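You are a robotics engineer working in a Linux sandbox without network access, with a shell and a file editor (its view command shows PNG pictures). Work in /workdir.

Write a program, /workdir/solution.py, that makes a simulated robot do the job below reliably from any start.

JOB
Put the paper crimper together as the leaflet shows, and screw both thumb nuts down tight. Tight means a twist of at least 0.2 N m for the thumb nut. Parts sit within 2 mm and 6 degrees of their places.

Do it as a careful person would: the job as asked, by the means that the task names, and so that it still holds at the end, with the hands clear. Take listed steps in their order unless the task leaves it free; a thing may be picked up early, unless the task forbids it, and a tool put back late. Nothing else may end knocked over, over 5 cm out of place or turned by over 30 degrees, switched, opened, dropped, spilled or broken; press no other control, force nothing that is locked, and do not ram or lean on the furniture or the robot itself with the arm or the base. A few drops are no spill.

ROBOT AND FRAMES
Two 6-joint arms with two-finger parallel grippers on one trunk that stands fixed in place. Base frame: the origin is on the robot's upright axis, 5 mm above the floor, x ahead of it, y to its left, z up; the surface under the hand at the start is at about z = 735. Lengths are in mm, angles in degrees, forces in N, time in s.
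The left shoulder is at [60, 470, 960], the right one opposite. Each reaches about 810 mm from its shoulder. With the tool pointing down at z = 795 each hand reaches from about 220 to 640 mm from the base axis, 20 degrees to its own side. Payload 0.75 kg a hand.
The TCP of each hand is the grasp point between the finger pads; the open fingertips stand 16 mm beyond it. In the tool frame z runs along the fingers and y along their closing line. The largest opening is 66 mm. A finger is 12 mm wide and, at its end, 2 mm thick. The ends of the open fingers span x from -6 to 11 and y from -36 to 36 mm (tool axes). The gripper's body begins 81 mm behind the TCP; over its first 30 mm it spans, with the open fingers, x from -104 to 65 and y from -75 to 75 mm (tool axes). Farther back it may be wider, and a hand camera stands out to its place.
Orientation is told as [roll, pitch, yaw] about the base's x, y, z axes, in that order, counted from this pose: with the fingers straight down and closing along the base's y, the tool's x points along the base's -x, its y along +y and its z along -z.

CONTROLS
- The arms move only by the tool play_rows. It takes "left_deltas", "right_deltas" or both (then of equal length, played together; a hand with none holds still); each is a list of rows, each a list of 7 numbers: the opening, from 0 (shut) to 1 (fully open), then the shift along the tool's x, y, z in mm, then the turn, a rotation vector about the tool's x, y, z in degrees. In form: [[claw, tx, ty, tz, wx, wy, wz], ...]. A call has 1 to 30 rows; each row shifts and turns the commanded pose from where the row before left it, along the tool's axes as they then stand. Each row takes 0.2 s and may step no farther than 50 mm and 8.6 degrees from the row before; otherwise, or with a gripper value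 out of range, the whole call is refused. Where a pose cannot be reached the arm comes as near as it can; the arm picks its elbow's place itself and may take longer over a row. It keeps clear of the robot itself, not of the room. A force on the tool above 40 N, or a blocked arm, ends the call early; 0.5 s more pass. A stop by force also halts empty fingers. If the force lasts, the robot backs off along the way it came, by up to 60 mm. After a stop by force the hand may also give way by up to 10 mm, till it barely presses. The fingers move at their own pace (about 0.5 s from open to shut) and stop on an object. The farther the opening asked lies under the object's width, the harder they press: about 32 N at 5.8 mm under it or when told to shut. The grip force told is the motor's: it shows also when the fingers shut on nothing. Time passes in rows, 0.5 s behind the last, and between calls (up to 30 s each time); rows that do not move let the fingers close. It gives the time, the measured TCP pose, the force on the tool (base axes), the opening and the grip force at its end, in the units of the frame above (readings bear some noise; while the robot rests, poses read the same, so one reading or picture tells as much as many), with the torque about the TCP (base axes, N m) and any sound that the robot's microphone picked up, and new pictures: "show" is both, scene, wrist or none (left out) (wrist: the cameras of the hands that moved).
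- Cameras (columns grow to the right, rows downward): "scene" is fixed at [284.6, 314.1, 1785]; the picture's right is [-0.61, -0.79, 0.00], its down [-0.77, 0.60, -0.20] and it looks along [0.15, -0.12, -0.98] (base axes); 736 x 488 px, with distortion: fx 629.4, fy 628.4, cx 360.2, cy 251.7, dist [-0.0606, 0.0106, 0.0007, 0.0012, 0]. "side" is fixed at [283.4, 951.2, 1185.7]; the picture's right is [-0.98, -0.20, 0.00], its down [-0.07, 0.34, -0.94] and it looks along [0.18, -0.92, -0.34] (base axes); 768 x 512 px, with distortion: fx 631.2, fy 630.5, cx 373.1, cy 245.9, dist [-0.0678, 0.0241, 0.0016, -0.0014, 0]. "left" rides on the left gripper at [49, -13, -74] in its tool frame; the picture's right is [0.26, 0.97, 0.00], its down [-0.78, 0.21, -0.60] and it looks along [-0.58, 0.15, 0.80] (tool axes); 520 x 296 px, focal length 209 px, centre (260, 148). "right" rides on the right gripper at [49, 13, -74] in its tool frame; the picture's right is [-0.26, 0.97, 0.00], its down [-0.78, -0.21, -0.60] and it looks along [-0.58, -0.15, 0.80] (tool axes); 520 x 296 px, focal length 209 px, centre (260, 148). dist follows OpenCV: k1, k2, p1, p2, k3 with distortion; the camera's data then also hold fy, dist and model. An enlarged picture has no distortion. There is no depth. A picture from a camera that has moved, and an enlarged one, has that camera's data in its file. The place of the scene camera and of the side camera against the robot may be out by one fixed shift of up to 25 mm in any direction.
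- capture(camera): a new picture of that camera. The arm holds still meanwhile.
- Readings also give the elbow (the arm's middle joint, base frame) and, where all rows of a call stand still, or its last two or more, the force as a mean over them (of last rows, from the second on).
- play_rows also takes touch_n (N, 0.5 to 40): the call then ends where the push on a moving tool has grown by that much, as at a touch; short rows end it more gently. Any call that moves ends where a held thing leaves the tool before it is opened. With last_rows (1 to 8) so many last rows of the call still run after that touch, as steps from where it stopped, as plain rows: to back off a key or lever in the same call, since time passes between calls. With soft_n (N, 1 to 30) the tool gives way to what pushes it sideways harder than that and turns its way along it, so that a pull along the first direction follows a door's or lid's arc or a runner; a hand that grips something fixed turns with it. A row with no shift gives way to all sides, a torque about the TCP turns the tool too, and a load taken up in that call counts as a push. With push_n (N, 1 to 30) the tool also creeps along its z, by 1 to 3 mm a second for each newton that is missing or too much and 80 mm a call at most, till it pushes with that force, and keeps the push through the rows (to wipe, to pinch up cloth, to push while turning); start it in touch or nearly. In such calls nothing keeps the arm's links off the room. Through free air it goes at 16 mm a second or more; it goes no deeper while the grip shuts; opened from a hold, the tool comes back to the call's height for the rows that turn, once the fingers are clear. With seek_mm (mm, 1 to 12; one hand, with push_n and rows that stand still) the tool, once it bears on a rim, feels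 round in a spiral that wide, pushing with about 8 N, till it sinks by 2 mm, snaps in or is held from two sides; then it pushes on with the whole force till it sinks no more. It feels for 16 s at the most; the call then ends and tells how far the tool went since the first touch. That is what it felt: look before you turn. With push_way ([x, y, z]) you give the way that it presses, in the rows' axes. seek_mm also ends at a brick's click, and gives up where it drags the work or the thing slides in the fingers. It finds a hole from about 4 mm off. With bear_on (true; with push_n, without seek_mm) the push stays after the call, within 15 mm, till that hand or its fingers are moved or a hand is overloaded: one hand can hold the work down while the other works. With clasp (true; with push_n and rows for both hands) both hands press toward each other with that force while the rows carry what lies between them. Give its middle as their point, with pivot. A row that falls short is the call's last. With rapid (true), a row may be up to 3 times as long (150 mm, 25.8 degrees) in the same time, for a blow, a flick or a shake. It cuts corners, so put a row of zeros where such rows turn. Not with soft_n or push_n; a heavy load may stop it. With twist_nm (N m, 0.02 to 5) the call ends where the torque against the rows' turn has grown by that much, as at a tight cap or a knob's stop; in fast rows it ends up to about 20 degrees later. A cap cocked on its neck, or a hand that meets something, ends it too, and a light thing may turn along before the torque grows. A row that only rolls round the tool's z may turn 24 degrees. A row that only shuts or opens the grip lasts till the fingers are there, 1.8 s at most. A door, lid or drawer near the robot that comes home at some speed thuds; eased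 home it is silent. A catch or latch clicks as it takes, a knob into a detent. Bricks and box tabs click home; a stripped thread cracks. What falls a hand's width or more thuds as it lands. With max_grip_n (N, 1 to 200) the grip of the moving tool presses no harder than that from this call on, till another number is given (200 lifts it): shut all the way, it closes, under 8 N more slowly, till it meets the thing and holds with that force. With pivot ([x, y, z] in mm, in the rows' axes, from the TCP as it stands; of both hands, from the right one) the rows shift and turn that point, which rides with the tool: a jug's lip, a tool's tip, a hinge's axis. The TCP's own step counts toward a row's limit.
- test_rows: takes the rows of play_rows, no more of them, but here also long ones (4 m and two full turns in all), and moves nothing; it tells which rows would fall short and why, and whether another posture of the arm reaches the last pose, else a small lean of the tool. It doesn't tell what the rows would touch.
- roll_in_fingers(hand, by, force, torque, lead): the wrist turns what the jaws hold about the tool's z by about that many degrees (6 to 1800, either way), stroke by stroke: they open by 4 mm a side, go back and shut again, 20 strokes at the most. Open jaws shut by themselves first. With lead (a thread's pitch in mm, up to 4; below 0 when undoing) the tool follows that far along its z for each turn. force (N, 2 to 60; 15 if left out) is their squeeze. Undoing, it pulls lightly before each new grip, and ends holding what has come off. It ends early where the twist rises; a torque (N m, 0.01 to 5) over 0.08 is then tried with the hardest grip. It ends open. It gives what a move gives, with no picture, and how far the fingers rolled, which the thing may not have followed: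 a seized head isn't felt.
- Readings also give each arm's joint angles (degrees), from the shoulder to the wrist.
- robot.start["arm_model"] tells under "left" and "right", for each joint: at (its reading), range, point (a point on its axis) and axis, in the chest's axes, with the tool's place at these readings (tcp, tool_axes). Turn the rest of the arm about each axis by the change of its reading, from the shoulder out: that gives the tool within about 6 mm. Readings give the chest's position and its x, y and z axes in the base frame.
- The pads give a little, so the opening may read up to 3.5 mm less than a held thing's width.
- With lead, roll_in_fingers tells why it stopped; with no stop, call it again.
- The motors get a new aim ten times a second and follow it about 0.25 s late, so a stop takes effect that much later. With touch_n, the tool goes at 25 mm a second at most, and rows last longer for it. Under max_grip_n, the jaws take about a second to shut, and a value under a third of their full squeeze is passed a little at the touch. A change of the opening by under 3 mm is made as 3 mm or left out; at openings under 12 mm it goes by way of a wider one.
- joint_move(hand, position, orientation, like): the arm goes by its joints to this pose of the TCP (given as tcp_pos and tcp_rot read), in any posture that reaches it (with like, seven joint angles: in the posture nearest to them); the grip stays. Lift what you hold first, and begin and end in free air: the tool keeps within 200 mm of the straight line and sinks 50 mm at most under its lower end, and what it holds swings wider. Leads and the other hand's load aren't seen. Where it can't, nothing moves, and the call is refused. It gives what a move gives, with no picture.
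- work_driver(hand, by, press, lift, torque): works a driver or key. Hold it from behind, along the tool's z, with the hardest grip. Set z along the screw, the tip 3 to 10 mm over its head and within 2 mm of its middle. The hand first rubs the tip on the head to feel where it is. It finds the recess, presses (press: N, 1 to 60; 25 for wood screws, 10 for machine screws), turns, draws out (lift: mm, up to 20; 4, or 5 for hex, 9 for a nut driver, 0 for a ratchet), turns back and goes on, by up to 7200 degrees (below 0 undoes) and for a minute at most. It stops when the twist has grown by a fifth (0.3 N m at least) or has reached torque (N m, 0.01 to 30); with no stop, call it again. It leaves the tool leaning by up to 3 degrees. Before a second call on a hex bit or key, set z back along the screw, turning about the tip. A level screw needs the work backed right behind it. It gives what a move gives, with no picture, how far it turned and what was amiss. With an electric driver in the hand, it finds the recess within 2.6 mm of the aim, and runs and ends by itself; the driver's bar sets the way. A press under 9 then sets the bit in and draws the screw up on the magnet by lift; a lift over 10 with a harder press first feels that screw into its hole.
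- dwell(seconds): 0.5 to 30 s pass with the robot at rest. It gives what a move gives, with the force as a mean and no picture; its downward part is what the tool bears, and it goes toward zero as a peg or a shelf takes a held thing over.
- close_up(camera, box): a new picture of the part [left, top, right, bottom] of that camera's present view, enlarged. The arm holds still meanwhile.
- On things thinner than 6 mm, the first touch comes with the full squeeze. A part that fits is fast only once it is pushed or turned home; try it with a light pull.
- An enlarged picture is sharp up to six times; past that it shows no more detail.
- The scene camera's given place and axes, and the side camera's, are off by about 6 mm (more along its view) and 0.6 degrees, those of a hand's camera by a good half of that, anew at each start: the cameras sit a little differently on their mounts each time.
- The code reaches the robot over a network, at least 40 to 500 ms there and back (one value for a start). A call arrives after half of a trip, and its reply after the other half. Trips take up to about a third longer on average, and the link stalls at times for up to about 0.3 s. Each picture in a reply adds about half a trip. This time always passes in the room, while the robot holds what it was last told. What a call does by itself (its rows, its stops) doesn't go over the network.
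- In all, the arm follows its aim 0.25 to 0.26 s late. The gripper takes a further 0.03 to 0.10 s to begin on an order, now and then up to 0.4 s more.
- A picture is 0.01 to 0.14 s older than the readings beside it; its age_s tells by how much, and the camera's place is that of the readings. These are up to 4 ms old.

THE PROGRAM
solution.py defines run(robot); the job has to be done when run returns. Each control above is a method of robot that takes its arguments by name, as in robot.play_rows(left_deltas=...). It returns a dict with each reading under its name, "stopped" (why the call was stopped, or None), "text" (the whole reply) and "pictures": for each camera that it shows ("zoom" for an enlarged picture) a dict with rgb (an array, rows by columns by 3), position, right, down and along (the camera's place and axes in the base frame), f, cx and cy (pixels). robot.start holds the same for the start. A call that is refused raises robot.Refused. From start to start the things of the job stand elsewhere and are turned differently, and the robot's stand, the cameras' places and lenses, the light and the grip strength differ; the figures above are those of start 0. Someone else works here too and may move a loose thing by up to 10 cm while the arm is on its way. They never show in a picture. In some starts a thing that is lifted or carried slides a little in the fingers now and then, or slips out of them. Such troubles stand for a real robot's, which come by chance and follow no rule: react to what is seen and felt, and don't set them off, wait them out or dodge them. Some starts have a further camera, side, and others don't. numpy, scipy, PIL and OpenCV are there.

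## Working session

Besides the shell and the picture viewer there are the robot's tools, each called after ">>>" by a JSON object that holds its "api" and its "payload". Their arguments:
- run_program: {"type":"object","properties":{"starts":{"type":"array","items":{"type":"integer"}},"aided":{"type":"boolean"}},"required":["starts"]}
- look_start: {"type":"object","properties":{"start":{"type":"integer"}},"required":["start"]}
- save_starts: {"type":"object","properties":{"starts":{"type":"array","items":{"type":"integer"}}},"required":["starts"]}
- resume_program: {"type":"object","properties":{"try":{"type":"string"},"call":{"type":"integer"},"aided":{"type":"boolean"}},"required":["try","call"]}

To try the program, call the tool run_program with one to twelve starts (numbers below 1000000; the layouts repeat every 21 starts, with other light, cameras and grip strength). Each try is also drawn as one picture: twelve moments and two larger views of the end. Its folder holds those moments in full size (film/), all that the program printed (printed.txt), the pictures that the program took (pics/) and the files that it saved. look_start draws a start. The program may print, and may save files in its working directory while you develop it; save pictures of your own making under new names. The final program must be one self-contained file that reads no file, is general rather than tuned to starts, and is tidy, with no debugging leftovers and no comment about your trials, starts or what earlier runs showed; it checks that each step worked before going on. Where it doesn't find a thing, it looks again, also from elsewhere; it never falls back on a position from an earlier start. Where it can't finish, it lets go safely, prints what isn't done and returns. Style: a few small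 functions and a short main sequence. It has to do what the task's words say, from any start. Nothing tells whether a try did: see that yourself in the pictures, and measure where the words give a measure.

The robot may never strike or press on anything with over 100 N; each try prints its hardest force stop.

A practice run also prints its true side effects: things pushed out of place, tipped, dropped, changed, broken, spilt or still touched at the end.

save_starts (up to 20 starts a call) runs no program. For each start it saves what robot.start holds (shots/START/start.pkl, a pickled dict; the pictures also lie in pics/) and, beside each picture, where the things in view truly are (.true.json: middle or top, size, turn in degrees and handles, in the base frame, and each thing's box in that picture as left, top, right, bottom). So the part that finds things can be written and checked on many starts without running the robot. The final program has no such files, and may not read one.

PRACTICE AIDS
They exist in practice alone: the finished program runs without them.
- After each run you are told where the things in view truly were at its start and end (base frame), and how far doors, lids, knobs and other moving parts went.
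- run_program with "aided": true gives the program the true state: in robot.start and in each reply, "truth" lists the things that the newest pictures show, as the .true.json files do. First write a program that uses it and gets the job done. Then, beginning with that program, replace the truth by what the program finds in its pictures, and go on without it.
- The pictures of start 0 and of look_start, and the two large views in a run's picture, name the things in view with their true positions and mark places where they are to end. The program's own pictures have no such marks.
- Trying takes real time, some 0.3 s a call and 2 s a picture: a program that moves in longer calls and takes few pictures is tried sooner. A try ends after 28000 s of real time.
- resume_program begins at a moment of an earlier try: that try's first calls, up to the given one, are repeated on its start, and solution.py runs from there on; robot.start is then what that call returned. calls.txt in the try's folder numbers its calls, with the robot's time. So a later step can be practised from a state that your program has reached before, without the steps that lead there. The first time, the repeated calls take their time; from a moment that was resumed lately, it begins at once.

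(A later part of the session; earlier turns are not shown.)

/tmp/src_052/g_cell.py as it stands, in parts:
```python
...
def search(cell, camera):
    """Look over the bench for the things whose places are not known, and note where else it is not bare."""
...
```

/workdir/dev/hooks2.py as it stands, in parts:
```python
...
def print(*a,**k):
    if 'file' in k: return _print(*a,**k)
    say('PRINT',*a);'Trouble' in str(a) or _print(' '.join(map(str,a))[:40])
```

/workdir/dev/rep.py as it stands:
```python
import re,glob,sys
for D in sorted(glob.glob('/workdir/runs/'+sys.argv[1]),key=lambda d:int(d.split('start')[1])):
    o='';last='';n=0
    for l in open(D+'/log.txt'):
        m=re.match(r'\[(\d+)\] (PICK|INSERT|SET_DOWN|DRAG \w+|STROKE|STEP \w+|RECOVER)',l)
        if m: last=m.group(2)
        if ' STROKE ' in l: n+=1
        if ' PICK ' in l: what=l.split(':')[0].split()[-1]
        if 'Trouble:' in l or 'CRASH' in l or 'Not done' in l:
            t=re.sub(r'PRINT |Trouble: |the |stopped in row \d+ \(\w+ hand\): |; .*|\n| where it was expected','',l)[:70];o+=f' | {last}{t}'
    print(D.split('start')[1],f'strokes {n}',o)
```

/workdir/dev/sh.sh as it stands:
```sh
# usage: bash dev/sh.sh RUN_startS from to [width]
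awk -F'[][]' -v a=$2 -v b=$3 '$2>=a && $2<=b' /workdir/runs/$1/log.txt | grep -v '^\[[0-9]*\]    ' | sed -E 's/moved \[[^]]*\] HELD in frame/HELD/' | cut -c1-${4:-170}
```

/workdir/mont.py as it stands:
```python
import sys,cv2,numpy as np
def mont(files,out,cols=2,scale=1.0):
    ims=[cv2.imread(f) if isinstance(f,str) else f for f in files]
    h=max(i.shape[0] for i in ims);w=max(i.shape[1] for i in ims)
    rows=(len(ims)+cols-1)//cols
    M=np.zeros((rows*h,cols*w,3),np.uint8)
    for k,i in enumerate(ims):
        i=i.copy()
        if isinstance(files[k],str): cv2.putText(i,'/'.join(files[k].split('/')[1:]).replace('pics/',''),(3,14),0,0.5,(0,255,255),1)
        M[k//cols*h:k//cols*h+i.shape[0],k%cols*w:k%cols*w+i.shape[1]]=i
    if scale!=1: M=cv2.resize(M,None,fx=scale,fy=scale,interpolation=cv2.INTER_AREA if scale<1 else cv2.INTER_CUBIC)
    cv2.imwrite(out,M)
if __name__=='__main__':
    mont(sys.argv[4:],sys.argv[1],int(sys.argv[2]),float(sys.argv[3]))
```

>>> {"api": "run_program", "payload": {"starts": [317,323,325,329,332,333,334,336,337,338,339,340]}}

```text
start 317: the program ran to its end; ended at 2216 s after 1237 calls; force stops 0; side effects: none; picture: runs/052_start317/film.png
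truly, at the start (base frame, mm): crimper frame middle [543.0, 294.0, 794.0], turned -116.0 degrees; drive roller middle [583.0, 78.0, 767.0], turned 90.0 degrees; upper roller middle [517.0, 84.0, 767.0], turned -88.0 degrees; bearing block middle [470.0, -113.0, 751.0], turned 106.0 degrees; bearing block middle [468.0, 158.0, 744.0], turned -16.0 degrees; top plate middle [450.0, 75.0, 759.0], turned -86.0 degrees; thumb nut middle [480.0, -185.0, 743.0], turned -153.0 degrees; thumb nut middle [303.0, -15.0, 743.0], turned 113.0 degrees; crimper parts board middle [527.0, 15.0, 754.0], turned -86.0 degrees
truly, at the end (base frame, mm): crimper frame middle [541.0, 294.0, 794.0], turned -116.0 degrees; drive roller middle [536.0, 285.0, 782.0], turned 154.0 degrees; upper roller middle [541.0, 295.0, 811.0], turned -26.0 degrees; bearing block middle [559.0, 330.0, 824.0], turned 64.0 degrees; bearing block middle [523.0, 259.0, 824.0], turned 64.0 degrees; top plate middle [540.0, 294.0, 837.0], turned 64.0 degrees; thumb nut middle [541.0, 338.0, 849.0], turned 23.0 degrees; thumb nut middle [540.0, 250.0, 849.0], turned 64.0 degrees
A thumb nut is down, with 0.41 N m at th
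A thumb nut is down, with 0.37 N m at th
The crimper is assembled and both thumb

start 323: the program ran to its end; ended at 2849 s after 1836 calls; force stops 0; side effects: none; picture: runs/052_start323/film.png
truly, at the start (base frame, mm): crimper frame middle [556.0, 181.0, 790.0], turned -57.0 degrees; drive roller middle [612.0, -57.0, 763.0], turned 92.0 degrees; upper roller middle [547.0, -51.0, 763.0], turned -90.0 degrees; bearing block middle [394.0, -17.0, 739.0], turned -83.0 degrees; bearing block middle [690.0, -183.0, 741.0], turned 94.0 degrees; top plate middle [479.0, -61.0, 755.0], turned -86.0 degrees; thumb nut middle [569.0, -176.0, 747.0], turned 120.0 degrees; thumb nut middle [265.0, -90.0, 739.0], turned 34.0 degrees; crimper parts board middle [557.0, -121.0, 750.0], turned -86.0 degrees
truly, at the end (base frame, mm): 
A thumb nut is down, with 0.29 N m at th
Not done: screw the second thumb nut dow

start 325: the program ran to its end; ended at 2014 s after 1049 calls; force stops 0; side effects: none; picture: runs/052_start325/film.png
truly, at the start (base frame, mm): crimper frame middle [547.0, 261.0, 793.0], turned -100.0 degrees; drive roller middle [605.0, 78.0, 766.0], turned 89.0 degrees; upper roller middle [539.0, 86.0, 766.0], turned -84.0 degrees; bearing block middle [592.0, -104.0, 750.0], turned -111.0 degrees; bearing block middle [295.0, 90.0, 742.0], turned 66.0 degrees; top plate middle [471.0, 79.0, 758.0], turned -88.0 degrees; thumb nut middle [499.0, -194.0, 742.0], turned -180.0 degrees; thumb nut middle [452.0, -175.0, 742.0], turned -20.0 degrees; crimper parts board middle [546.0, 16.0, 754.0], turned -88.0 degrees; bee stand middle [707.0, 342.0, 1370.0], turned -89.0 degrees
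truly, at the end (base frame, mm): crimper frame middle [547.0, 261.0, 793.0], turned -100.0 degrees; drive roller middle [545.0, 251.0, 781.0], turned 170.0 degrees; upper roller middle [547.0, 261.0, 810.0], turned 170.0 degrees; bearing block middle [554.0, 300.0, 823.0], turned 80.0 degrees; bearing block middle [540.0, 222.0, 823.0], turned -100.0 degrees; top plate middle [546.0, 262.0, 836.0], turned -100.0 degrees; thumb nut middle [535.0, 304.0, 848.0], turned 140.0 degrees; thumb nut middle [559.0, 218.0, 848.0], turned -4.0 degrees
A thumb nut is down, with 0.30 N m at th
A thumb nut is down, with 0.29 N m at th
The crimper is assembled and both thumb

start 329: the program ran to its end; ended at 2335 s after 1244 calls; force stops 0; side effects: none; picture: runs/052_start329/film.png
truly, at the start (base frame, mm): crimper frame middle [546.0, 178.0, 800.0], turned -75.0 degrees; drive roller middle [598.0, -55.0, 773.0], turned 101.0 degrees; upper roller middle [532.0, -55.0, 773.0], turned -86.0 degrees; bearing block middle [643.0, 69.0, 749.0], turned 100.0 degrees; bearing block middle [477.0, -226.0, 757.0], turned -168.0 degrees; top plate middle [466.0, -72.0, 765.0], turned -80.0 degrees; thumb nut middle [418.0, 209.0, 749.0], turned -148.0 degrees; thumb nut middle [644.0, -236.0, 757.0], turned -169.0 degrees; crimper parts board middle [549.0, -123.0, 760.0], turned -80.0 degrees
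truly, at the end (base frame, mm): crimper frame middle [502.0, 243.0, 800.0], turned -78.0 degrees; drive roller middle [504.0, 233.0, 788.0], turned -168.0 degrees; upper roller middle [501.0, 244.0, 817.0], turned -168.0 degrees; bearing block middle [510.0, 205.0, 830.0], turned 102.0 degrees; bearing block middle [493.0, 283.0, 830.0], turned -78.0 degrees; top plate middle [502.0, 244.0, 843.0], turned -78.0 degrees; thumb nut middle [528.0, 208.0, 855.0], turned -84.0 degrees; thumb nut middle [475.0, 279.0, 855.0], turned -11.0 degrees
A thumb nut is down, with 0.40 N m at th
A thumb nut is down, with 0.39 N m at th
The crimper is assembled and both thumb

start 332: the program ran to its end; ended at 2173 s after 1180 calls; force stops 0; side effects: none; picture: runs/052_start332/film.png
truly, at the start (base frame, mm): crimper frame middle [520.0, 250.0, 792.0], turned -79.0 degrees; drive roller middle [622.0, 32.0, 765.0], turned 83.0 degrees; upper roller middle [558.0, 47.0, 765.0], turned -97.0 degrees; bearing block middle [649.0, -178.0, 743.0], turned 70.0 degrees; bearing block middle [381.0, 47.0, 741.0], turned -100.0 degrees; top plate middle [490.0, 47.0, 757.0], turned -94.0 degrees; thumb nut middle [535.0, -248.0, 741.0], turned 58.0 degrees; thumb nut middle [477.0, -245.0, 741.0], turned -51.0 degrees; crimper parts board middle [558.0, -23.0, 753.0], turned -94.0 degrees
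truly, at the end (base frame, mm): crimper frame middle [519.0, 250.0, 792.0], turned -79.0 degrees; drive roller middle [521.0, 239.0, 780.0], turned -169.0 degrees; upper roller middle [519.0, 249.0, 809.0], turned -169.0 degrees; bearing block middle [512.0, 288.0, 823.0], turned -79.0 degrees; bearing block middle [527.0, 211.0, 823.0], turned 101.0 degrees; top plate middle [519.0, 250.0, 835.0], turned -79.0 degrees; thumb nut middle [545.0, 214.0, 847.0], turned 139.0 degrees; thumb nut middle [493.0, 285.0, 847.0], turned -17.0 degrees
A thumb nut is down, with 0.36 N m at th
A thumb nut is down, with 0.37 N m at th
The crimper is assembled and both thumb

start 333: the program ran to its end; ended at 2018 s after 1141 calls; force stops 0; side effects: none; picture: runs/052_start333/film.png
truly, at the start (base frame, mm): crimper frame middle [546.0, 234.0, 804.0], turned -77.0 degrees; drive roller middle [600.0, 42.0, 777.0], turned 98.0 degrees; upper roller middle [535.0, 40.0, 777.0], turned -73.0 degrees; bearing block middle [445.0, -292.0, 753.0], turned 81.0 degrees; bearing block middle [515.0, -136.0, 761.0], turned -119.0 degrees; top plate middle [469.0, 22.0, 769.0], turned -79.0 degrees; thumb nut middle [401.0, -144.0, 753.0], turned -67.0 degrees; thumb nut middle [614.0, -227.0, 753.0], turned -160.0 degrees; crimper parts board middle [553.0, -28.0, 764.0], turned -79.0 degrees
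truly, at the end (base frame, mm): crimper frame middle [515.0, 271.0, 804.0], turned -80.0 degrees; drive roller middle [517.0, 261.0, 792.0], turned -170.0 degrees; upper roller middle [515.0, 271.0, 821.0], turned -170.0 degrees; bearing block middle [508.0, 310.0, 834.0], turned -80.0 degrees; bearing block middle [522.0, 232.0, 834.0], turned -80.0 degrees; top plate middle [515.0, 271.0, 847.0], turned -80.0 degrees; thumb nut middle [541.0, 235.0, 859.0], turned -118.0 degrees; thumb nut middle [489.0, 307.0, 859.0], turned -26.0 degrees
A thumb nut is down, with 0.34 N m at th
A thumb nut is down, with 0.35 N m at th
The crimper is assembled and both thumb

start 334: the program ran to its end; ended at 1909 s after 1106 calls; force stops 0; side effects: none; picture: runs/052_start334/film.png
truly, at the start (base frame, mm): crimper frame middle [489.0, 323.0, 803.0], turned -101.0 degrees; drive roller middle [584.0, 88.0, 776.0], turned 88.0 degrees; upper roller middle [519.0, 96.0, 776.0], turned -84.0 degrees; bearing block middle [642.0, 164.0, 754.0], turned 120.0 degrees; bearing block middle [301.0, 107.0, 752.0], turned -166.0 degrees; top plate middle [451.0, 88.0, 768.0], turned -87.0 degrees; thumb nut middle [486.0, -12.0, 760.0], turned 160.0 degrees; thumb nut middle [283.0, 56.0, 752.0], turned 166.0 degrees; crimper parts board middle [527.0, 26.0, 764.0], turned -87.0 degrees
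truly, at the end (base frame, mm): crimper frame middle [489.0, 323.0, 803.0], turned -101.0 degrees; drive roller middle [487.0, 313.0, 791.0], turned 169.0 degrees; upper roller middle [489.0, 323.0, 820.0], turned 169.0 degrees; bearing block middle [481.0, 284.0, 834.0], turned 79.0 degrees; bearing block middle [497.0, 362.0, 834.0], turned 79.0 degrees; top plate middle [489.0, 323.0, 846.0], turned -101.0 degrees; thumb nut middle [478.0, 366.0, 858.0], turned -17.0 degrees; thumb nut middle [500.0, 280.0, 858.0], turned -78.0 degrees
A thumb nut is down, with 0.27 N m at th
A thumb nut is down, with 0.28 N m at th
The crimper is assembled and both thumb

start 336: the program ran to its end; ended at 1934 s after 1080 calls; force stops 0; side effects: none; picture: runs/052_start336/film.png
truly, at the start (base frame, mm): crimper frame middle [562.0, 288.0, 794.0], turned -94.0 degrees; drive roller middle [565.0, 66.0, 767.0], turned 87.0 degrees; upper roller middle [500.0, 76.0, 767.0], turned -84.0 degrees; bearing block middle [497.0, -111.0, 752.0], turned -7.0 degrees; bearing block middle [472.0, -69.0, 752.0], turned -72.0 degrees; top plate middle [432.0, 70.0, 759.0], turned -90.0 degrees; thumb nut middle [315.0, 104.0, 743.0], turned -107.0 degrees; thumb nut middle [344.0, -187.0, 743.0], turned -148.0 degrees; crimper parts board middle [506.0, 6.0, 755.0], turned -90.0 degrees
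truly, at the end (base frame, mm): crimper frame middle [551.0, 310.0, 794.0], turned -94.0 degrees; drive roller middle [550.0, 301.0, 782.0], turned 176.0 degrees; upper roller middle [550.0, 311.0, 812.0], turned 176.0 degrees; bearing block middle [553.0, 351.0, 825.0], turned 86.0 degrees; bearing block middle [548.0, 271.0, 825.0], turned 86.0 degrees; top plate middle [550.0, 311.0, 837.0], turned -94.0 degrees; thumb nut middle [567.0, 269.0, 849.0], turned 127.0 degrees; thumb nut middle [534.0, 352.0, 849.0], turned -82.0 degrees
A thumb nut is down, with 0.39 N m at th
A thumb nut is down, with 0.37 N m at th
The crimper is assembled and both thumb

start 337: the program ran to its end; ended at 2902 s after 1537 calls; force stops 0; side effects: none; picture: runs/052_start337/film.png
truly, at the start (base frame, mm): crimper frame middle [566.0, 90.0, 792.0], turned -76.0 degrees; drive roller middle [569.0, -154.0, 765.0], turned 86.0 degrees; upper roller middle [504.0, -142.0, 765.0], turned -93.0 degrees; bearing block middle [363.0, -290.0, 741.0], turned -177.0 degrees; bearing block middle [491.0, -258.0, 749.0], turned 39.0 degrees; top plate middle [436.0, -146.0, 757.0], turned -91.0 degrees; thumb nut middle [499.0, -324.0, 749.0], turned 5.0 degrees; thumb nut middle [341.0, -163.0, 741.0], turned 40.0 degrees; crimper parts board middle [508.0, -212.0, 753.0], turned -91.0 degrees
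truly, at the end (base frame, mm): crimper frame middle [484.0, 220.0, 792.0], turned -79.0 degrees; drive roller middle [486.0, 210.0, 780.0], turned -169.0 degrees; upper roller middle [484.0, 220.0, 809.0], turned -169.0 degrees; bearing block middle [477.0, 259.0, 822.0], turned -79.0 degrees; bearing block middle [492.0, 181.0, 822.0], turned 101.0 degrees; top plate middle [484.0, 219.0, 835.0], turned -79.0 degrees; thumb nut middle [510.0, 184.0, 847.0], turned 149.0 degrees; thumb nut middle [157.0, 5.0, 743.0], turned -163.0 degrees
A thumb nut is down, with 0.31 N m at th
Not done: screw the second thumb nut dow

start 338: the program ran to its end; ended at 1933 s after 1219 calls; force stops 0; side effects: none; picture: runs/052_start338/film.png
truly, at the start (base frame, mm): crimper frame middle [543.0, 294.0, 801.0], turned -116.0 degrees; drive roller middle [583.0, 78.0, 774.0], turned 90.0 degrees; upper roller middle [517.0, 85.0, 774.0], turned -88.0 degrees; bearing block middle [471.0, -113.0, 758.0], turned 106.0 degrees; bearing block middle [467.0, 159.0, 751.0], turned -16.0 degrees; top plate middle [450.0, 75.0, 766.0], turned -86.0 degrees; thumb nut middle [480.0, -185.0, 750.0], turned -153.0 degrees; thumb nut middle [303.0, -14.0, 750.0], turned 113.0 degrees; crimper parts board middle [526.0, 15.0, 761.0], turned -86.0 degrees; crimper leaflet middle [790.0, 223.0, 874.0], turned -93.0 degrees
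truly, at the end (base frame, mm): crimper frame middle [543.0, 294.0, 801.0], turned -116.0 degrees; drive roller middle [538.0, 284.0, 789.0], turned 154.0 degrees; upper roller middle [543.0, 294.0, 818.0], turned -26.0 degrees; bearing block middle [560.0, 330.0, 831.0], turned -116.0 degrees; bearing block middle [526.0, 259.0, 831.0], turned 64.0 degrees; top plate middle [542.0, 294.0, 844.0], turned 64.0 degrees; thumb nut middle [543.0, 339.0, 856.0], turned 79.0 degrees; thumb nut middle [543.0, 250.0, 856.0], turned 127.0 degrees
A thumb nut is down, with 0.30 N m at th
A thumb nut is down, with 0.30 N m at th
The crimper is assembled and both thumb

start 339: the program ran to its end; ended at 1805 s after 960 calls; force stops 0; side effects: none; picture: runs/052_start339/film.png
truly, at the start (base frame, mm): crimper frame middle [489.0, 314.0, 802.0], turned -77.0 degrees; drive roller middle [544.0, 117.0, 775.0], turned 102.0 degrees; upper roller middle [478.0, 115.0, 775.0], turned -86.0 degrees; bearing block middle [591.0, 119.0, 759.0], turned -178.0 degrees; bearing block middle [561.0, -156.0, 751.0], turned -40.0 degrees; top plate middle [412.0, 97.0, 767.0], turned -79.0 degrees; thumb nut middle [439.0, -158.0, 751.0], turned 33.0 degrees; thumb nut middle [567.0, 22.0, 759.0], turned -113.0 degrees; crimper parts board middle [496.0, 47.0, 762.0], turned -79.0 degrees; crimper leaflet middle [745.0, 332.0, 875.0], turned -89.0 degrees
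truly, at the end (base frame, mm): crimper frame middle [487.0, 313.0, 802.0], turned -78.0 degrees; drive roller middle [489.0, 303.0, 790.0], turned -168.0 degrees; upper roller middle [487.0, 312.0, 819.0], turned -168.0 degrees; bearing block middle [495.0, 273.0, 832.0], turned -78.0 degrees; bearing block middle [479.0, 352.0, 832.0], turned -78.0 degrees; top plate middle [487.0, 313.0, 845.0], turned -78.0 degrees; thumb nut middle [460.0, 348.0, 857.0], turned 153.0 degrees; thumb nut middle [514.0, 278.0, 857.0], turned 99.0 degrees
A thumb nut is down, with 0.42 N m at th
A thumb nut is down, with 0.42 N m at th
The crimper is assembled and both thumb

start 340: the program ran to its end; ended at 2224 s after 1153 calls; force stops 0; side effects: none; picture: runs/052_start340/film.png
truly, at the start (base frame, mm): crimper frame middle [540.0, 245.0, 800.0], turned -89.0 degrees; drive roller middle [643.0, 57.0, 773.0], turned 95.0 degrees; upper roller middle [578.0, 59.0, 773.0], turned -78.0 degrees; bearing block middle [304.0, 3.0, 749.0], turned 8.0 degrees; bearing block middle [556.0, -205.0, 749.0], turned 68.0 degrees; top plate middle [511.0, 46.0, 765.0], turned -83.0 degrees; thumb nut middle [426.0, -133.0, 749.0], turned 113.0 degrees; thumb nut middle [501.0, -258.0, 749.0], turned -140.0 degrees; crimper parts board middle [591.0, -9.0, 760.0], turned -83.0 degrees
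truly, at the end (base frame, mm): crimper frame middle [528.0, 270.0, 800.0], turned -88.0 degrees; drive roller middle [528.0, 260.0, 788.0], turned -178.0 degrees; upper roller middle [528.0, 270.0, 817.0], turned 2.0 degrees; bearing block middle [529.0, 230.0, 830.0], turned -88.0 degrees; bearing block middle [526.0, 309.0, 830.0], turned 92.0 degrees; top plate middle [527.0, 270.0, 843.0], turned -88.0 degrees; thumb nut middle [548.0, 230.0, 855.0], turned 154.0 degrees; thumb nut middle [507.0, 309.0, 855.0], turned -21.0 degrees
A thumb nut is down, with 0.32 N m at th
A thumb nut is down, with 0.37 N m at th
The crimper is assembled and both thumb
```

```bash
cd /workdir; python dev/rep.py '052*' 2>&1 | cut -c1-420
```

```text
317 strokes 18  | PICK[135] right arm stopped: held thing left tool | PICK[901] left arm stopped: held thing left tool | PICK[953] right arm stopped: held thing left tool
323 strokes 11  | INSERT[713] thumb nut is not | PICK[735] fingers missed thumb nut | STEP fasten[1259] no thumb nut is to be seen | RECOVER[1349] no thumb nut is to be seen | RECOVER[1438] no thumb nut is to be seen | RECOVER[1468] thumb nut is not | RECOVER[1559] no thumb nut is to be seen | RECOVER[1649] no thumb nut is to be seen | RECOVER[1739] no thumb nut is to be seen | RECOVER[1830] no thumb nut is to be see
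325 strokes 18  | SET_DOWN[135] thumb nut is not | INSERT[285] left arm stopped: held thing left tool
329 strokes 18 
332 strokes 18 
333 strokes 18  | PICK[171] bearing block is not
334 strokes 22 
336 strokes 18  | STEP fit_part[430] bearing block is not
337 strokes 9  | PICK[716] left arm stopped: held thing left tool | INSERT[1063] left arm stopped: held thing left tool | RECOVER[1097] thumb nut is not | RECOVER[1191] no thumb nut is to be seen | RECOVER[1255] thumb nut is not | RECOVER[1350] no thumb nut is to be seen | RECOVER[1444] no thumb nut is to be seen | RECOVER[1475] thumb nut is not | RECOVER[1529] thumb nut is not | RECOVER[1537] Not done: screw second 
338 strokes 23  | SET_DOWN[136] right arm stopped: held thing left tool
339 strokes 18 
340 strokes 18 
```

View /workdir/runs/052_start323/film.png

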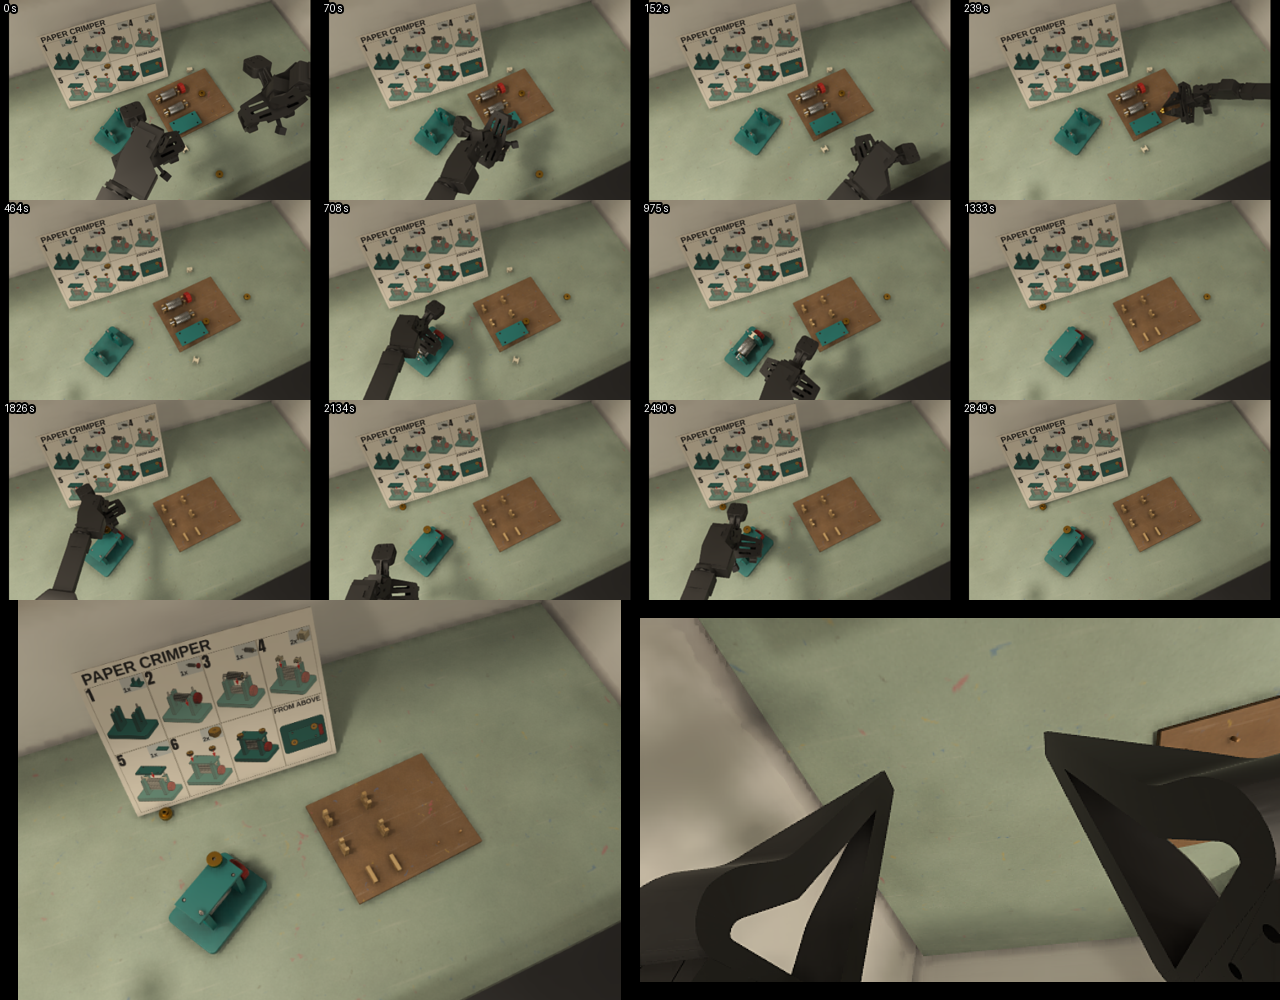

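```bash
cd /workdir && bash dev/sh.sh 052_start323 660 790 | cut -c1-210 | head -70; echo ----; bash dev/sh.sh 052_start337 1040 1100 | cut -c1-210 | head -40
```

```text
[660]   check_hold nut d303 0.85 moved [ 0.9  0.7  2.2 -0.7 -0.6 -0.2] 
[669]   examine nut d305 0.72 moved [-2.1  1.9  0.2  0.3  0.1 -0.9] 
[669] PICK thumb nut: [293.   -7.8 739.4] yaw 44.0 tilt 0.6 | left lean 1 w 26 cost 1 final True t 1146.5
[673]   take_hold nut d306 0.71 moved [ 0.2 -0.5 -0.5 -0.2  0.1  0.4] 
[677]   take_hold nut d307 0.79 moved [-0.  -0.  -0.1 -0.3 -0.2  1. ] 
[680] INSERT open 25.0 slip [-0.3 -1.   0.4  0.  -0.   0. ] t 1167.2
[681]   check_hold nut d309 0.77 moved [ 0.2  0.7  0.4  0.8 -0.  -0.2] 
[685]   check_hold nut d311 0.81 HELD [ 40.   19.1 145.5] yaw 134.3 tilt 0.0
[687]   sight_frame frame d312 0.80 HELD [ 41.4  19.4 137.8   0.7  -0.  135.2] F [ 3.1 -1.3  3.5]
[688]   check_hold nut d314 0.81 HELD [ 41.3  19.4 137.9] yaw 134.6 tilt 0.6
[696]   check_hold nut d316 0.81 HELD [ 40.2  19.  123.5] yaw 133.9 tilt 2.0
[698]   check_hold nut d318 0.79 HELD [ 40.9  19.4 140.6] yaw 133.4 tilt 2.4
[700]   sight_frame frame d319 0.79 HELD [ 40.6  17.5 141.7  -0.6   0.5 135. ] F [-13.5   7.4  -0.5]
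[701]   check_hold nut d321 0.81 HELD [ 40.6  17.5 141.7] yaw 134.2 tilt 0.8
[709]   check_hold nut d323 0.76 HELD [ 39.1  18.6 122.9] yaw 135.3 tilt 6.3
[713]   sight FAILED thumb nut dbg 324 0.27
[713] PRINT Trouble: the thumb nut is not where it was expected
[713] RECOVER  t 1216.8
[722] search scene 5.5s
[725]   examine nut d332 0.73 moved [  8.9  -0.8   1.9  31.8 155.    5. ] 
[725] PICK thumb nut: [687.2 287.  739.6] yaw -179.2 tilt 179.2 | left lean 40 w 26 cost 61 final False t 1232.2
[729]   take_hold nut d333 0.75 moved [ 0.1  0.6 -0.7 -0.  -0.1 -0.9] 
[732]   take_hold nut d334 0.78 moved [ 0.  -0.1  0.1  0.1 -0.1 -0.5] 
[735] PRINT Trouble: the fingers missed the thumb nut
[735] RECOVER  t 1280.0
[746] search scene 4.1s
[749]   examine frame d341 0.71 moved [-0.5 -1.3 -0.   0.3  0.2 -0.2] 
[750]   sight FAILED thumb nut dbg 342 0.21
[753] search left 0.1s
[757] search right 0.1s
[761] search left 0.1s
[766] search right 2.2s
[769] search right 0.1s
[773] search left 0.1s
[777] search right 0.1s
[781] search left 0.1s
[787] search right 4.4s
[790] search right 0.1s
----
[1042]   check_hold nut d386 0.87 moved [ 0.1 -0.1 -0.  -0.1  0.   0.8] 
[1051]   examine nut d388 0.73 moved [ 1.3 -0.5 -0.4  0.6  1.   0.3] 
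[1051] PICK thumb nut: [323.7  23.  738.6] yaw 60.1 tilt 0.6 | left lean 1 w 26 cost 0 final True t 2089.9
[1055]   take_hold nut d389 0.71 moved [ 0.1 -0.1 -0.4 -0.4 -1.  -0. ] 
[1058]   take_hold nut d390 0.79 moved [ 0.1  0.  -0.2 -0.1  0.6  0.1] 
[1061] INSERT open 24.5 slip [ 0.5  0.8 -0.4  0.1 -0.  -0. ] t 2111.4
[1062]   check_hold nut d392 0.78 moved [ 0.  -0.   0.1  0.5 -0.4  0.8] 
[1063] play_rows STOP stopped in row 5 (left hand): the held thing left the tool; the commanded pose is now the measured one | left joints allow a turn about the tool's z
[1063] PRINT Trouble: the left arm stopped: stopped in row 5 (left hand): the held thing left the tool; the commanded pose is now the measured one
[1063] RECOVER  t 2114.3
[1073] search scene 2.6s
[1076]   examine frame d399 0.73 moved [ 1.4 -1.9  0.8 -0.8  0.1  0.7] 
[1077]   sight FAILED thumb nut dbg 400 0.27
[1080] search left 0.1s
[1084] search right 0.1s
[1088] search left 0.1s
[1093] search right 2.3s
[1097]   sight FAILED thumb nut dbg 403 0.34
[1097] PRINT Trouble: the thumb nut is not where it was expected
[1097] RECOVER  t 2170.5
```

```bash
cd /workdir/dev && cat cards.py lib.py | head -80; python cards.py 052_start323:316,321,323,324,332,333,334,342; sed -n '/^\[70[0-9]\]/p;/^\[71[0-3]\]/p' ../runs/052_start323/log.txt | cut -c1-200; sed -n 700,716p ../runs/052_start323/calls.txt | cut -c1-160
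```

```text
from lib import *
ims=[]
for a in sys.argv[1:]:
    r,ns=a.split(':')
    for n in ns.split(','):
        d=load(glob.glob(f'/workdir/runs/{r}/dbg/{int(n):03d}_*.pkl')[0]);ims.append(card(d,text=f"{r[9:]} {n} {d['score']:.2f} {d['by']}",w=480))
while len(ims)%3: ims.append(ims[0]*0)
cv2.imwrite('/workdir/v/a.png',np.vstack([np.hstack(ims[k:k+3]) for k in range(0,len(ims),3)]))
import sys,pickle,glob,json,time
sys.path.insert(0,'/workdir')
for _f in sorted(glob.glob('/workdir/src/*.py')): exec(compile(open(_f).read(),_f,'exec'))
from mont import mont
np.set_printoptions(precision=2,suppress=True,linewidth=160)
def draw(view,items,blockers=(),zoom=1,text=''):
    im=cv2.resize(view.rgb[:,:,::-1],None,fx=zoom,fy=zoom,interpolation=cv2.INTER_CUBIC).copy()
    for k,(shape,pose) in enumerate(items):
        _,px,_=outline(view,shape,pose,blockers,most=900)
        for u,v in (px+.5)*zoom-.5: im[int(round(v)),int(round(u))]=[(0,0,255),(255,0,255),(0,255,255),(255,255,0)][k%4]
    cv2.putText(im,text,(3,14),0,.5,(0,255,255))
    return im
def camera_pose(p):
    pose=shift(*p['position']);pose[:3,:3]=Rotation.from_matrix(np.c_[p['right'],p['down'],p['along']]).as_matrix();return pose
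import os
def load(f):
    d=pickle.load(open(f,'rb'));d['view']=View(dict(rgb=cv2.imread(os.path.dirname(f)+'/../'+d['file'])[:,:,::-1].copy(),f=d['f'],cx=d['c'][0],cy=d['c'][1]),d['cam'])
    d['name']=d['shape'];d['shape']=eval(d['shape']);d['blockers']=[(eval(s),p) for s,p in d['blockers']];return d
def card(d,pose=None,text='',w=390):
    pose=d['pose'] if pose is None else pose;v=d['view'];px=v.project(apply(pose,d['shape'].corners));lo,hi=np.clip(px.min(0),0,v.size),np.clip(px.max(0),0,v.size)
    z=float(np.clip(min(w/(hi[0]-lo[0]+40),w*.66/(hi[1]-lo[1]+30)),.3,3));h=int(w*.66)
    im=cv2.warpAffine(v.rgb[:,:,::-1],np.c_[np.eye(2)*z,(w/2,h/2)-z*(lo+hi)/2],(w,h),flags=cv2.INTER_LINEAR)
    for u,y in (outline(v,d['shape'],pose,d['blockers'],most=600)[1]-(lo+hi)/2)*z+(w/2,h/2):
        if 0<=u<w-1 and 0<=y<h-1: im[int(round(y)),int(round(u))]=(255,0,255) if d['name'] in('NUT','DRIVE_ROLLER','BOARD') else (0,0,255)
    cv2.rectangle(im,(0,0),(w,14),0,-1);cv2.putText(im,text,(2,11),0,.4,(0,255,255));return im
def state(f):
    s=pickle.load(open('/workdir/runs/'+f+'.pkl','rb'))
    class R: start={**s['reply'],**s['start'],'pictures':s['plain']}
    c=Cell(R);c.table=s['table'];c.scene.mount=s['scene']
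    c.things=[Thing(globals()[k],p,q) for k,p,q in s['things']];c.leaflet,c.frame,c.board=c.things[:3]
    for k,p in s['homes'].items(): c.things[k].slid_from=(p,)
    for a,v in zip(c.arms,s['arms']): a.errors,a.trim,a.claw,a.command,a.camera.mount,k,a.hold=v;a.load=None if k is None else c.things[k]
    return c
[700]   sight_frame frame d319 0.79 moved [ 0.2  0.8 -0.2  0.5 -0.2 -0.1] HELD in frame [ 40.6  17.5 141.7  -0.6   0.5 135. ] F [-13.5   7.4  -0.5]
[701]   check_hold nut d321 0.81 moved [-0.   0.   0.   0.1  0.1 -0.7] HELD in frame [ 40.6  17.5 141.7] yaw 134.2 tilt 0.8
[709]   check_hold nut d323 0.76 moved [ 0.2  0.7  1.6 -5.8 -0.3  0.2] HELD in frame [ 39.1  18.6 122.9] yaw 135.3 tilt 6.3
[713]   sight FAILED thumb nut dbg 324 0.27
[713] PRINT Trouble: the thumb nut is not where it was expected
[713] RECOVER  t 1216.8
700 1195.5 s close_up
701 1195.8 s close_up
702 1197.9 s play_rows
703 1200.1 s play_rows
704 1202.3 s play_rows
705 1204.5 s play_rows
706 1206.6 s play_rows
707 1208.8 s play_rows
708 1210.8 s play_rows
709 1210.9 s close_up
710 1213.3 s play_rows
711 1215.2 s play_rows
712 1216.8 s play_rows
713 1216.9 s close_up
714 1218.8 s play_rows
715 1221.0 s joint_move
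716 1221.0 s close_up
```

View /workdir/v/a.png

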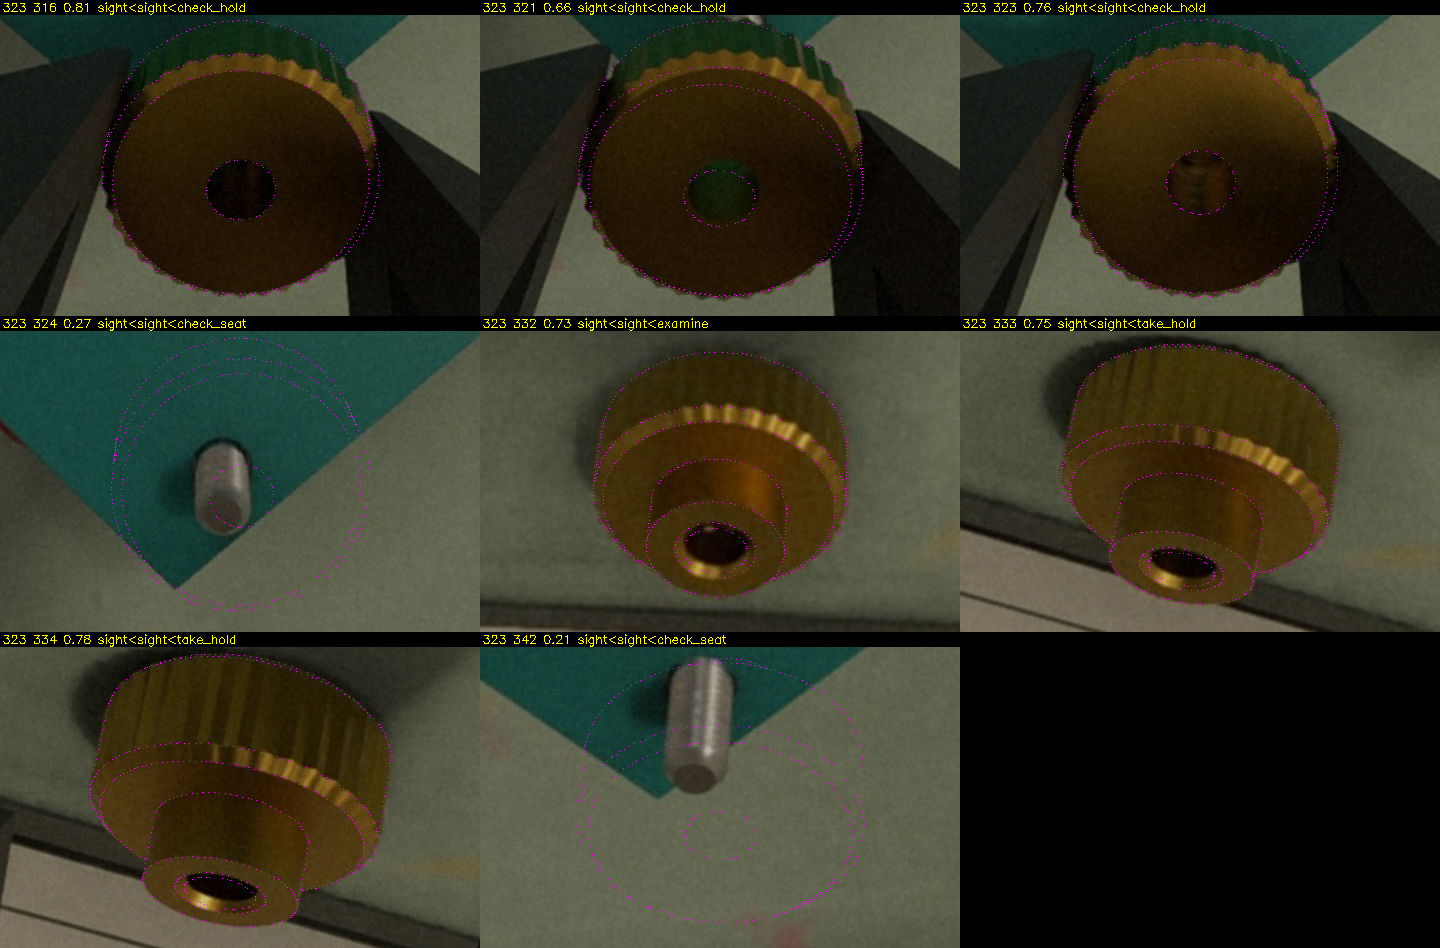

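```bash
cd /workdir && grep -n "THREAD\b" src/c_models.py; cat > dev/nutin.py <<'E'
import glob,re,numpy as np
ok=[];again=[];bad=[]
for f in sorted(glob.glob('/workdir/runs/0[3-9]*/log.txt')):
    L=open(f).read().split('\n');last=None
    for i,l in enumerate(L):
        m=re.search(r'check_hold nut d(\d+) (\S+) moved \[([^\]]*)\] HELD in frame \[([^\]]*)\] yaw \S+ tilt (\S+)',l)
        if m:
            p=np.array(m[4].split(),float);mv=np.array(m[3].split(),float)
            if p[2]<130:
                n=L[i+1];rec=(round(p[2]-114,1),float(m[5]),round(np.hypot(abs(p[0])-40,abs(p[1])-19),1),mv[2],f[14:26])
                if 'check_seat' in n and 'Trouble' not in L[i+2]:
                    z=float(re.search(r'in frame \[([^\]]*)\]',n)[1].split()[2])-114;ok.append(rec+(round(z,1),))
                elif 'check_hold' in n: again.append(rec)
                else: bad.append(rec+(n[:100],))
for name,A in(('ok',ok),('again',again)):
  for lab,sel in(('old',lambda r:r[4]<'052'),('new',lambda r:r[4]>='052')):
    B=[r for r in A if sel(r)];print(name,lab,len(B),'z',np.percentile([r[0] for r in B],(0,5,25,50,75,95,100)),'tilt',np.percentile([r[1] for r in B],(50,75,95,100)))
print(*sorted(ok)[-10:],sep='\n');print('again',*sorted(again)[:12],sep='\n');print('bad',*bad,sep='\n')
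print('seat z',np.percentile([r[5] for r in ok],(0,5,25,50,75,95,100)))
E
python dev/nutin.py; grep -n "STUDS =" src/*.py
```

```text
5:THREAD = 6.0
ok old 135 z [5.7 6.  6.3 6.6 6.9 7.5 8.7] tilt [0.8 0.9 1.2 1.8]
ok new 22 z [5.9  6.1  6.3  6.6  6.7  7.67 8.1 ] tilt [0.8   1.25  1.595 1.9  ]
again old 7 z [ 9.8  10.01 10.55 11.   11.35 12.24 12.6 ] tilt [0.8  1.95 2.47 2.5 ]
again new 1 z [9.5 9.5 9.5 9.5 9.5 9.5 9.5] tilt [2. 2. 2. 2.]
(np.float64(7.5), 0.4, np.float64(0.2), np.float64(0.1), '050_start322', 6.5)
(np.float64(7.5), 1.1, np.float64(0.4), np.float64(0.0), '044_start300', 6.1)
(np.float64(7.6), 0.5, np.float64(0.3), np.float64(0.0), '044_start303', 6.5)
(np.float64(7.7), 0.1, np.float64(0.7), np.float64(0.0), '052_start333', 6.2)
(np.float64(7.8), 0.6, np.float64(0.3), np.float64(0.0), '034_start138', 6.5)
(np.float64(7.9), 0.7, np.float64(0.4), np.float64(0.1), '032_start113', 6.8)
(np.float64(8.1), 1.9, np.float64(0.6), np.float64(0.7), '052_start323', 6.9)
(np.float64(8.2), 0.9, np.float64(0.4), np.float64(0.1), '032_start109', 6.5)
(np.float64(8.6), 0.1, np.float64(0.4), np.float64(0.0), '032_start117', 6.3)
(np.float64(8.7), 0.8, np.float64(0.1), np.float64(0.4), '045_start315', 6.5)
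again
(np.float64(9.5), 2.0, np.float64(0.2), np.float64(0.2), '052_start323')
(np.float64(9.8), 2.4, np.float64(0.8), np.float64(0.1), '043_start147')
(np.float64(10.5), 0.2, np.float64(0.6), np.float64(0.0), '044_start308')
(np.float64(10.6), 0.3, np.float64(0.2), np.float64(0.0), '045_start309')
(np.float64(11.0), 0.3, np.float64(0.3), np.float64(0.0), '044_start306')
(np.float64(11.3), 1.5, np.float64(1.5), np.float64(0.1), '032_start121')
(np.float64(11.4), 2.5, np.float64(0.5), np.float64(0.2), '044_start147')
(np.float64(12.6), 0.8, np.float64(0.9), np.float64(0.1), '031_start107')
bad
(np.float64(7.0), 0.5, np.float64(0.6), np.float64(-0.2), '044_start302', '[597]   sight FAILED thumb nut dbg 262 0.51')
(np.float64(8.9), 6.3, np.float64(1.0), np.float64(1.6), '052_start323', '[713]   sight FAILED thumb nut dbg 324 0.27')
seat z [5.1 5.9 6.2 6.4 6.7 7.1 7.5]
src/c_models.py:4:STUDS = [(40.0, 19.0), (-40.0, -19.0)]
```

```bash
cd /workdir && cat src/e_arm.py | sed -n 1,130p; sed -n 726,748p runs/052_start323/calls.txt | tr '\n' ';'; ls runs/052_start323 runs/052_start323/film; ls runs/052_start323/pics | wc -l;  grep -n "LEAFLET" -A3 src/c_models.py
```

```text
# ---------------------------------------------------------------- the arms

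UPPER_ARM, FOREARM, HAND = np.array([59.6, 0.0, 300.0]), 300.0, 199.7
JOINT_RANGE = np.array([(-170, 170), (-60, 68), (32, 165), (-120, 120), (11, 120), (-165, 165)])


class Arm:
    """One arm. Its poses are true ones: the measured errors of its joints are taken out of the readings."""

    def __init__(self, robot, name):
        model = robot.start["arm_model"][name]
        self.robot, self.name, self.side = robot, name, model["axis"][0][2]
        self.shoulder = np.add(robot.start["chest position"], model["point"][1])
        self.errors, self.trim, self.claw = np.zeros(8), np.zeros(6), 1.0
        self.note(robot.start)
        self.command = self.joints
        self.camera = Camera(robot, name, self)
        self.load, self.hold = None, None

    def note(self, reply):
        pose = shift(*reply[self.name + "_tcp_pos"])
        pose[:3, :3] = Rotation.from_euler("xyz", reply[self.name + "_tcp_rot"], degrees=True).as_matrix()
        self.joints = self.solve(pose @ DOWN)
        self.opening = reply[self.name + "_width"]
        self.twist = reply[self.name + "_wrist_torque"] @ pose[:3, 2]
        return reply

    def chain(self, q):
        return (shift(*self.shoulder) @ turn(z=q[0]) @ turn(y=q[1]) @ shift(*UPPER_ARM) @ turn(y=q[2])
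                @ shift(z=FOREARM) @ turn(z=q[3]) @ turn(y=q[4]) @ turn(z=q[5]) @ shift(z=HAND))

    def wrist(self, pose):
        """Where the wrist is, from the shoulder."""
        return pose[:3, 3] - HAND * pose[:3, 2] - self.shoulder

    def beyond(self, point, radius):
        """How far a point lies outside a circle round the shoulder, seen from above."""
        return max(norm((point - self.shoulder)[:2]) - radius, 0)

    def solve(self, pose):
        wrist = self.wrist(pose)
        upper, reach, crook = norm(UPPER_ARM), norm(wrist), angle(UPPER_ARM, UP)
        bend, lift = np.degrees(np.arccos(np.clip(
            [(reach ** 2 - upper ** 2 - FOREARM ** 2) / (2 * upper * FOREARM),
             (reach ** 2 + upper ** 2 - FOREARM ** 2) / (2 * upper * reach)], -1, 1)))
        q = [heading(wrist), angle(wrist, UP) - lift - crook, bend + crook]
        rest = (turn(z=q[0]) @ turn(y=q[1] + q[2]))[:3, :3].T @ pose[:3, :3]
        return np.array(q + [heading(rest[:, 2]), angle(rest[:, 2], UP), heading(rest[2] * (-1, 1, 0))])

    def pose_at(self, q):
        return self.chain(q + self.errors[:6]) @ turn(*self.errors[6:])

    def joints_for(self, pose):
        return self.solve(pose @ turn(*-self.errors[6:])) - self.errors[:6]

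    @property
    def tool(self):
        return self.pose_at(self.joints)

    def reaches(self, *poses):
        """Whether the arm gets from pose to pose within its joints' ranges."""
        last = None
        for pose in poses:
            if norm(self.wrist(pose)) > norm(UPPER_ARM) + FOREARM:
                return False
            q = self.joints_for(pose)
            if (q != np.clip(q, *JOINT_RANGE.T)).any() or last is not None and abs(q - last).max() > 70:
                return False
            last = q
        return True

    def lag(self, q, sense):
        """How far weight and friction leave the joints from their command as they turn one way, or stand."""
        out = norm(self.wrist(self.chain(q))[:2])
        sag = np.array([0.02, 0.0038 * out - 0.4, 0.45, 0.03, 0.05, 0.0])
        return sag + self.trim - sense * np.array([0.13, 0.0013 * out + 0.5, 0.5, 0.16, 0.25, 0.15])

    def call(self, control, command, **arguments):
        """Work a control that is to leave the joints with a command. A stop leaves them where they are."""
        reply = self.note(control(**arguments))
        if reply["stopped"] or "out of reach" in reply["text"]:
            self.command = self.joints
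            raise Trouble(f"the {self.name} arm stopped: {reply['stopped'] or 'out of reach'}")
        self.command = command

    def play(self, commands):
        """Step the command through joint angles."""
        for first in range(0, len(commands), 30):
            batch = commands[first:first + 30]
            poses = [self.chain(q) for q in [self.command] + batch]
            rows = [[self.claw, *to_step(inv(a) @ b).round(6).tolist()] for a, b in zip(poses, poses[1:])]
            self.call(self.robot.play_rows, batch[-1], **{self.name + "_deltas": rows})

    def line(self, *goals, pace=14.0):
        """Move straight from pose to pose, by about pace mm a row."""
        poses = []
        for start, goal in zip((self.tool, *goals), goals):
            step = to_step(inv(start) @ goal)
            shares = np.linspace(0, np.pi / 2, int(max(norm(step[:3]) / pace, norm(step[3:]) / 4)) + 4)[1:]
            poses += [between(start, goal, share) for share in np.sin(shares)]
        self.follow(poses)

    def follow(self, poses):
        """Go through poses, one a row, each joint led by its lag."""
        path = [self.joints] + [self.joints_for(pose) for pose in poses]
        senses = np.clip(np.diff(path, axis=0) / 0.02, -1, 1)
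        commands = [q - self.lag(q, sense) for q, sense in zip(path, [0.7 * senses[0], *senses])]
        self.play(commands + commands[-1:])

    def come_again(self, goal):
        """Small steps stick in the joints, so back off and come down afresh, learning from the miss."""
        self.line(shift(z=6) @ goal, goal)
        self.trim = np.clip(self.trim + 0.4 * (self.joints - self.joints_for(goal)), -1, 1)

    def jump(self, goal):
        """Go through free air by the joints, which also sets the command afresh; if that is refused, by rows."""
        q = self.joints_for(goal)
        pose, self.trim = self.chain(q) @ DOWN, np.zeros(6)
        try:
            self.call(self.robot.joint_move, q, hand=self.name, position=pose[:3, 3].tolist(),
                      orientation=Rotation.from_matrix(pose[:3, :3]).as_euler("xyz", degrees=True).tolist(),
                      like=np.insert(q * (self.side, 1, 1, self.side, 1, self.side), 2, 0).tolist())
        except self.robot.Refused:
            self.play(list(np.linspace(self.command, q, int(abs(q - self.command).sum() / 3) + 2)))

    def grip(self, opening):
        """Move the fingers, with the arm pressing on nothing."""
        self.claw = float(np.clip(opening / FULL_OPENING, 0, 1))
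        self.play([self.joints - self.lag(self.joints, 0)] * 5)

726 1264.9 s play_rows;727 1266.3 s joint_move;728 1269.3 s play_rows;729 1269.3 s close_up;730 1271.6 s play_rows;731 1273.6 s play_rows;732 1273.6 s close_up;733 1276.2 s play_rows;734 1278.4 s play_rows;735 1280.0 s play_rows;736 1281.6 s play_rows;737 1283.6 s play_rows;738 1285.1 s play_rows;739 1288.5 s play_rows;740 1290.5 s joint_move;741 1290.6 s close_up;742 1291.1 s close_up;743 1291.4 s close_up;744 1292.1 s close_up;745 1293.4 s close_up;746 1293.7 s close_up;747 1296.9 s joint_move;748 1298.5 s play_rows;runs/052_start323:
calls.txt
dbg
film
film.png
log.txt
pics
printed.txt
solution.py
state_0.pkl
state_108.pkl
state_1175.pkl
state_219.pkl
state_387.pkl
state_451.pkl
state_485.pkl
state_595.pkl
state_639.pkl

runs/052_start323/film:
00_0s.png
01_70s.png
02_152s.png
03_239s.png
04_464s.png
05_708s.png
06_975s.png
07_1333s.png
08_1826s.png
09_2134s.png
10_2490s.png
11_2849s.png
1202
71:LEAFLET = Shape([np.vstack([box((-210, 210), (0, 193), [0]), box((-210, 210), [193], [265])])], 3.0)
72-TRUNK = Shape([box((-100, 184), (-700, 700), (769, 838))], 8.0)      # the beam that bears the arms
73-FINGERS = {side: finger_shape(side) for side in (-1, 1)}
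74-HAND_BODY = Shape([box((-32, 32), (-77, 77), (-115, -62)), box((-36, 36), (-46, 46), (-235, -115)),
```

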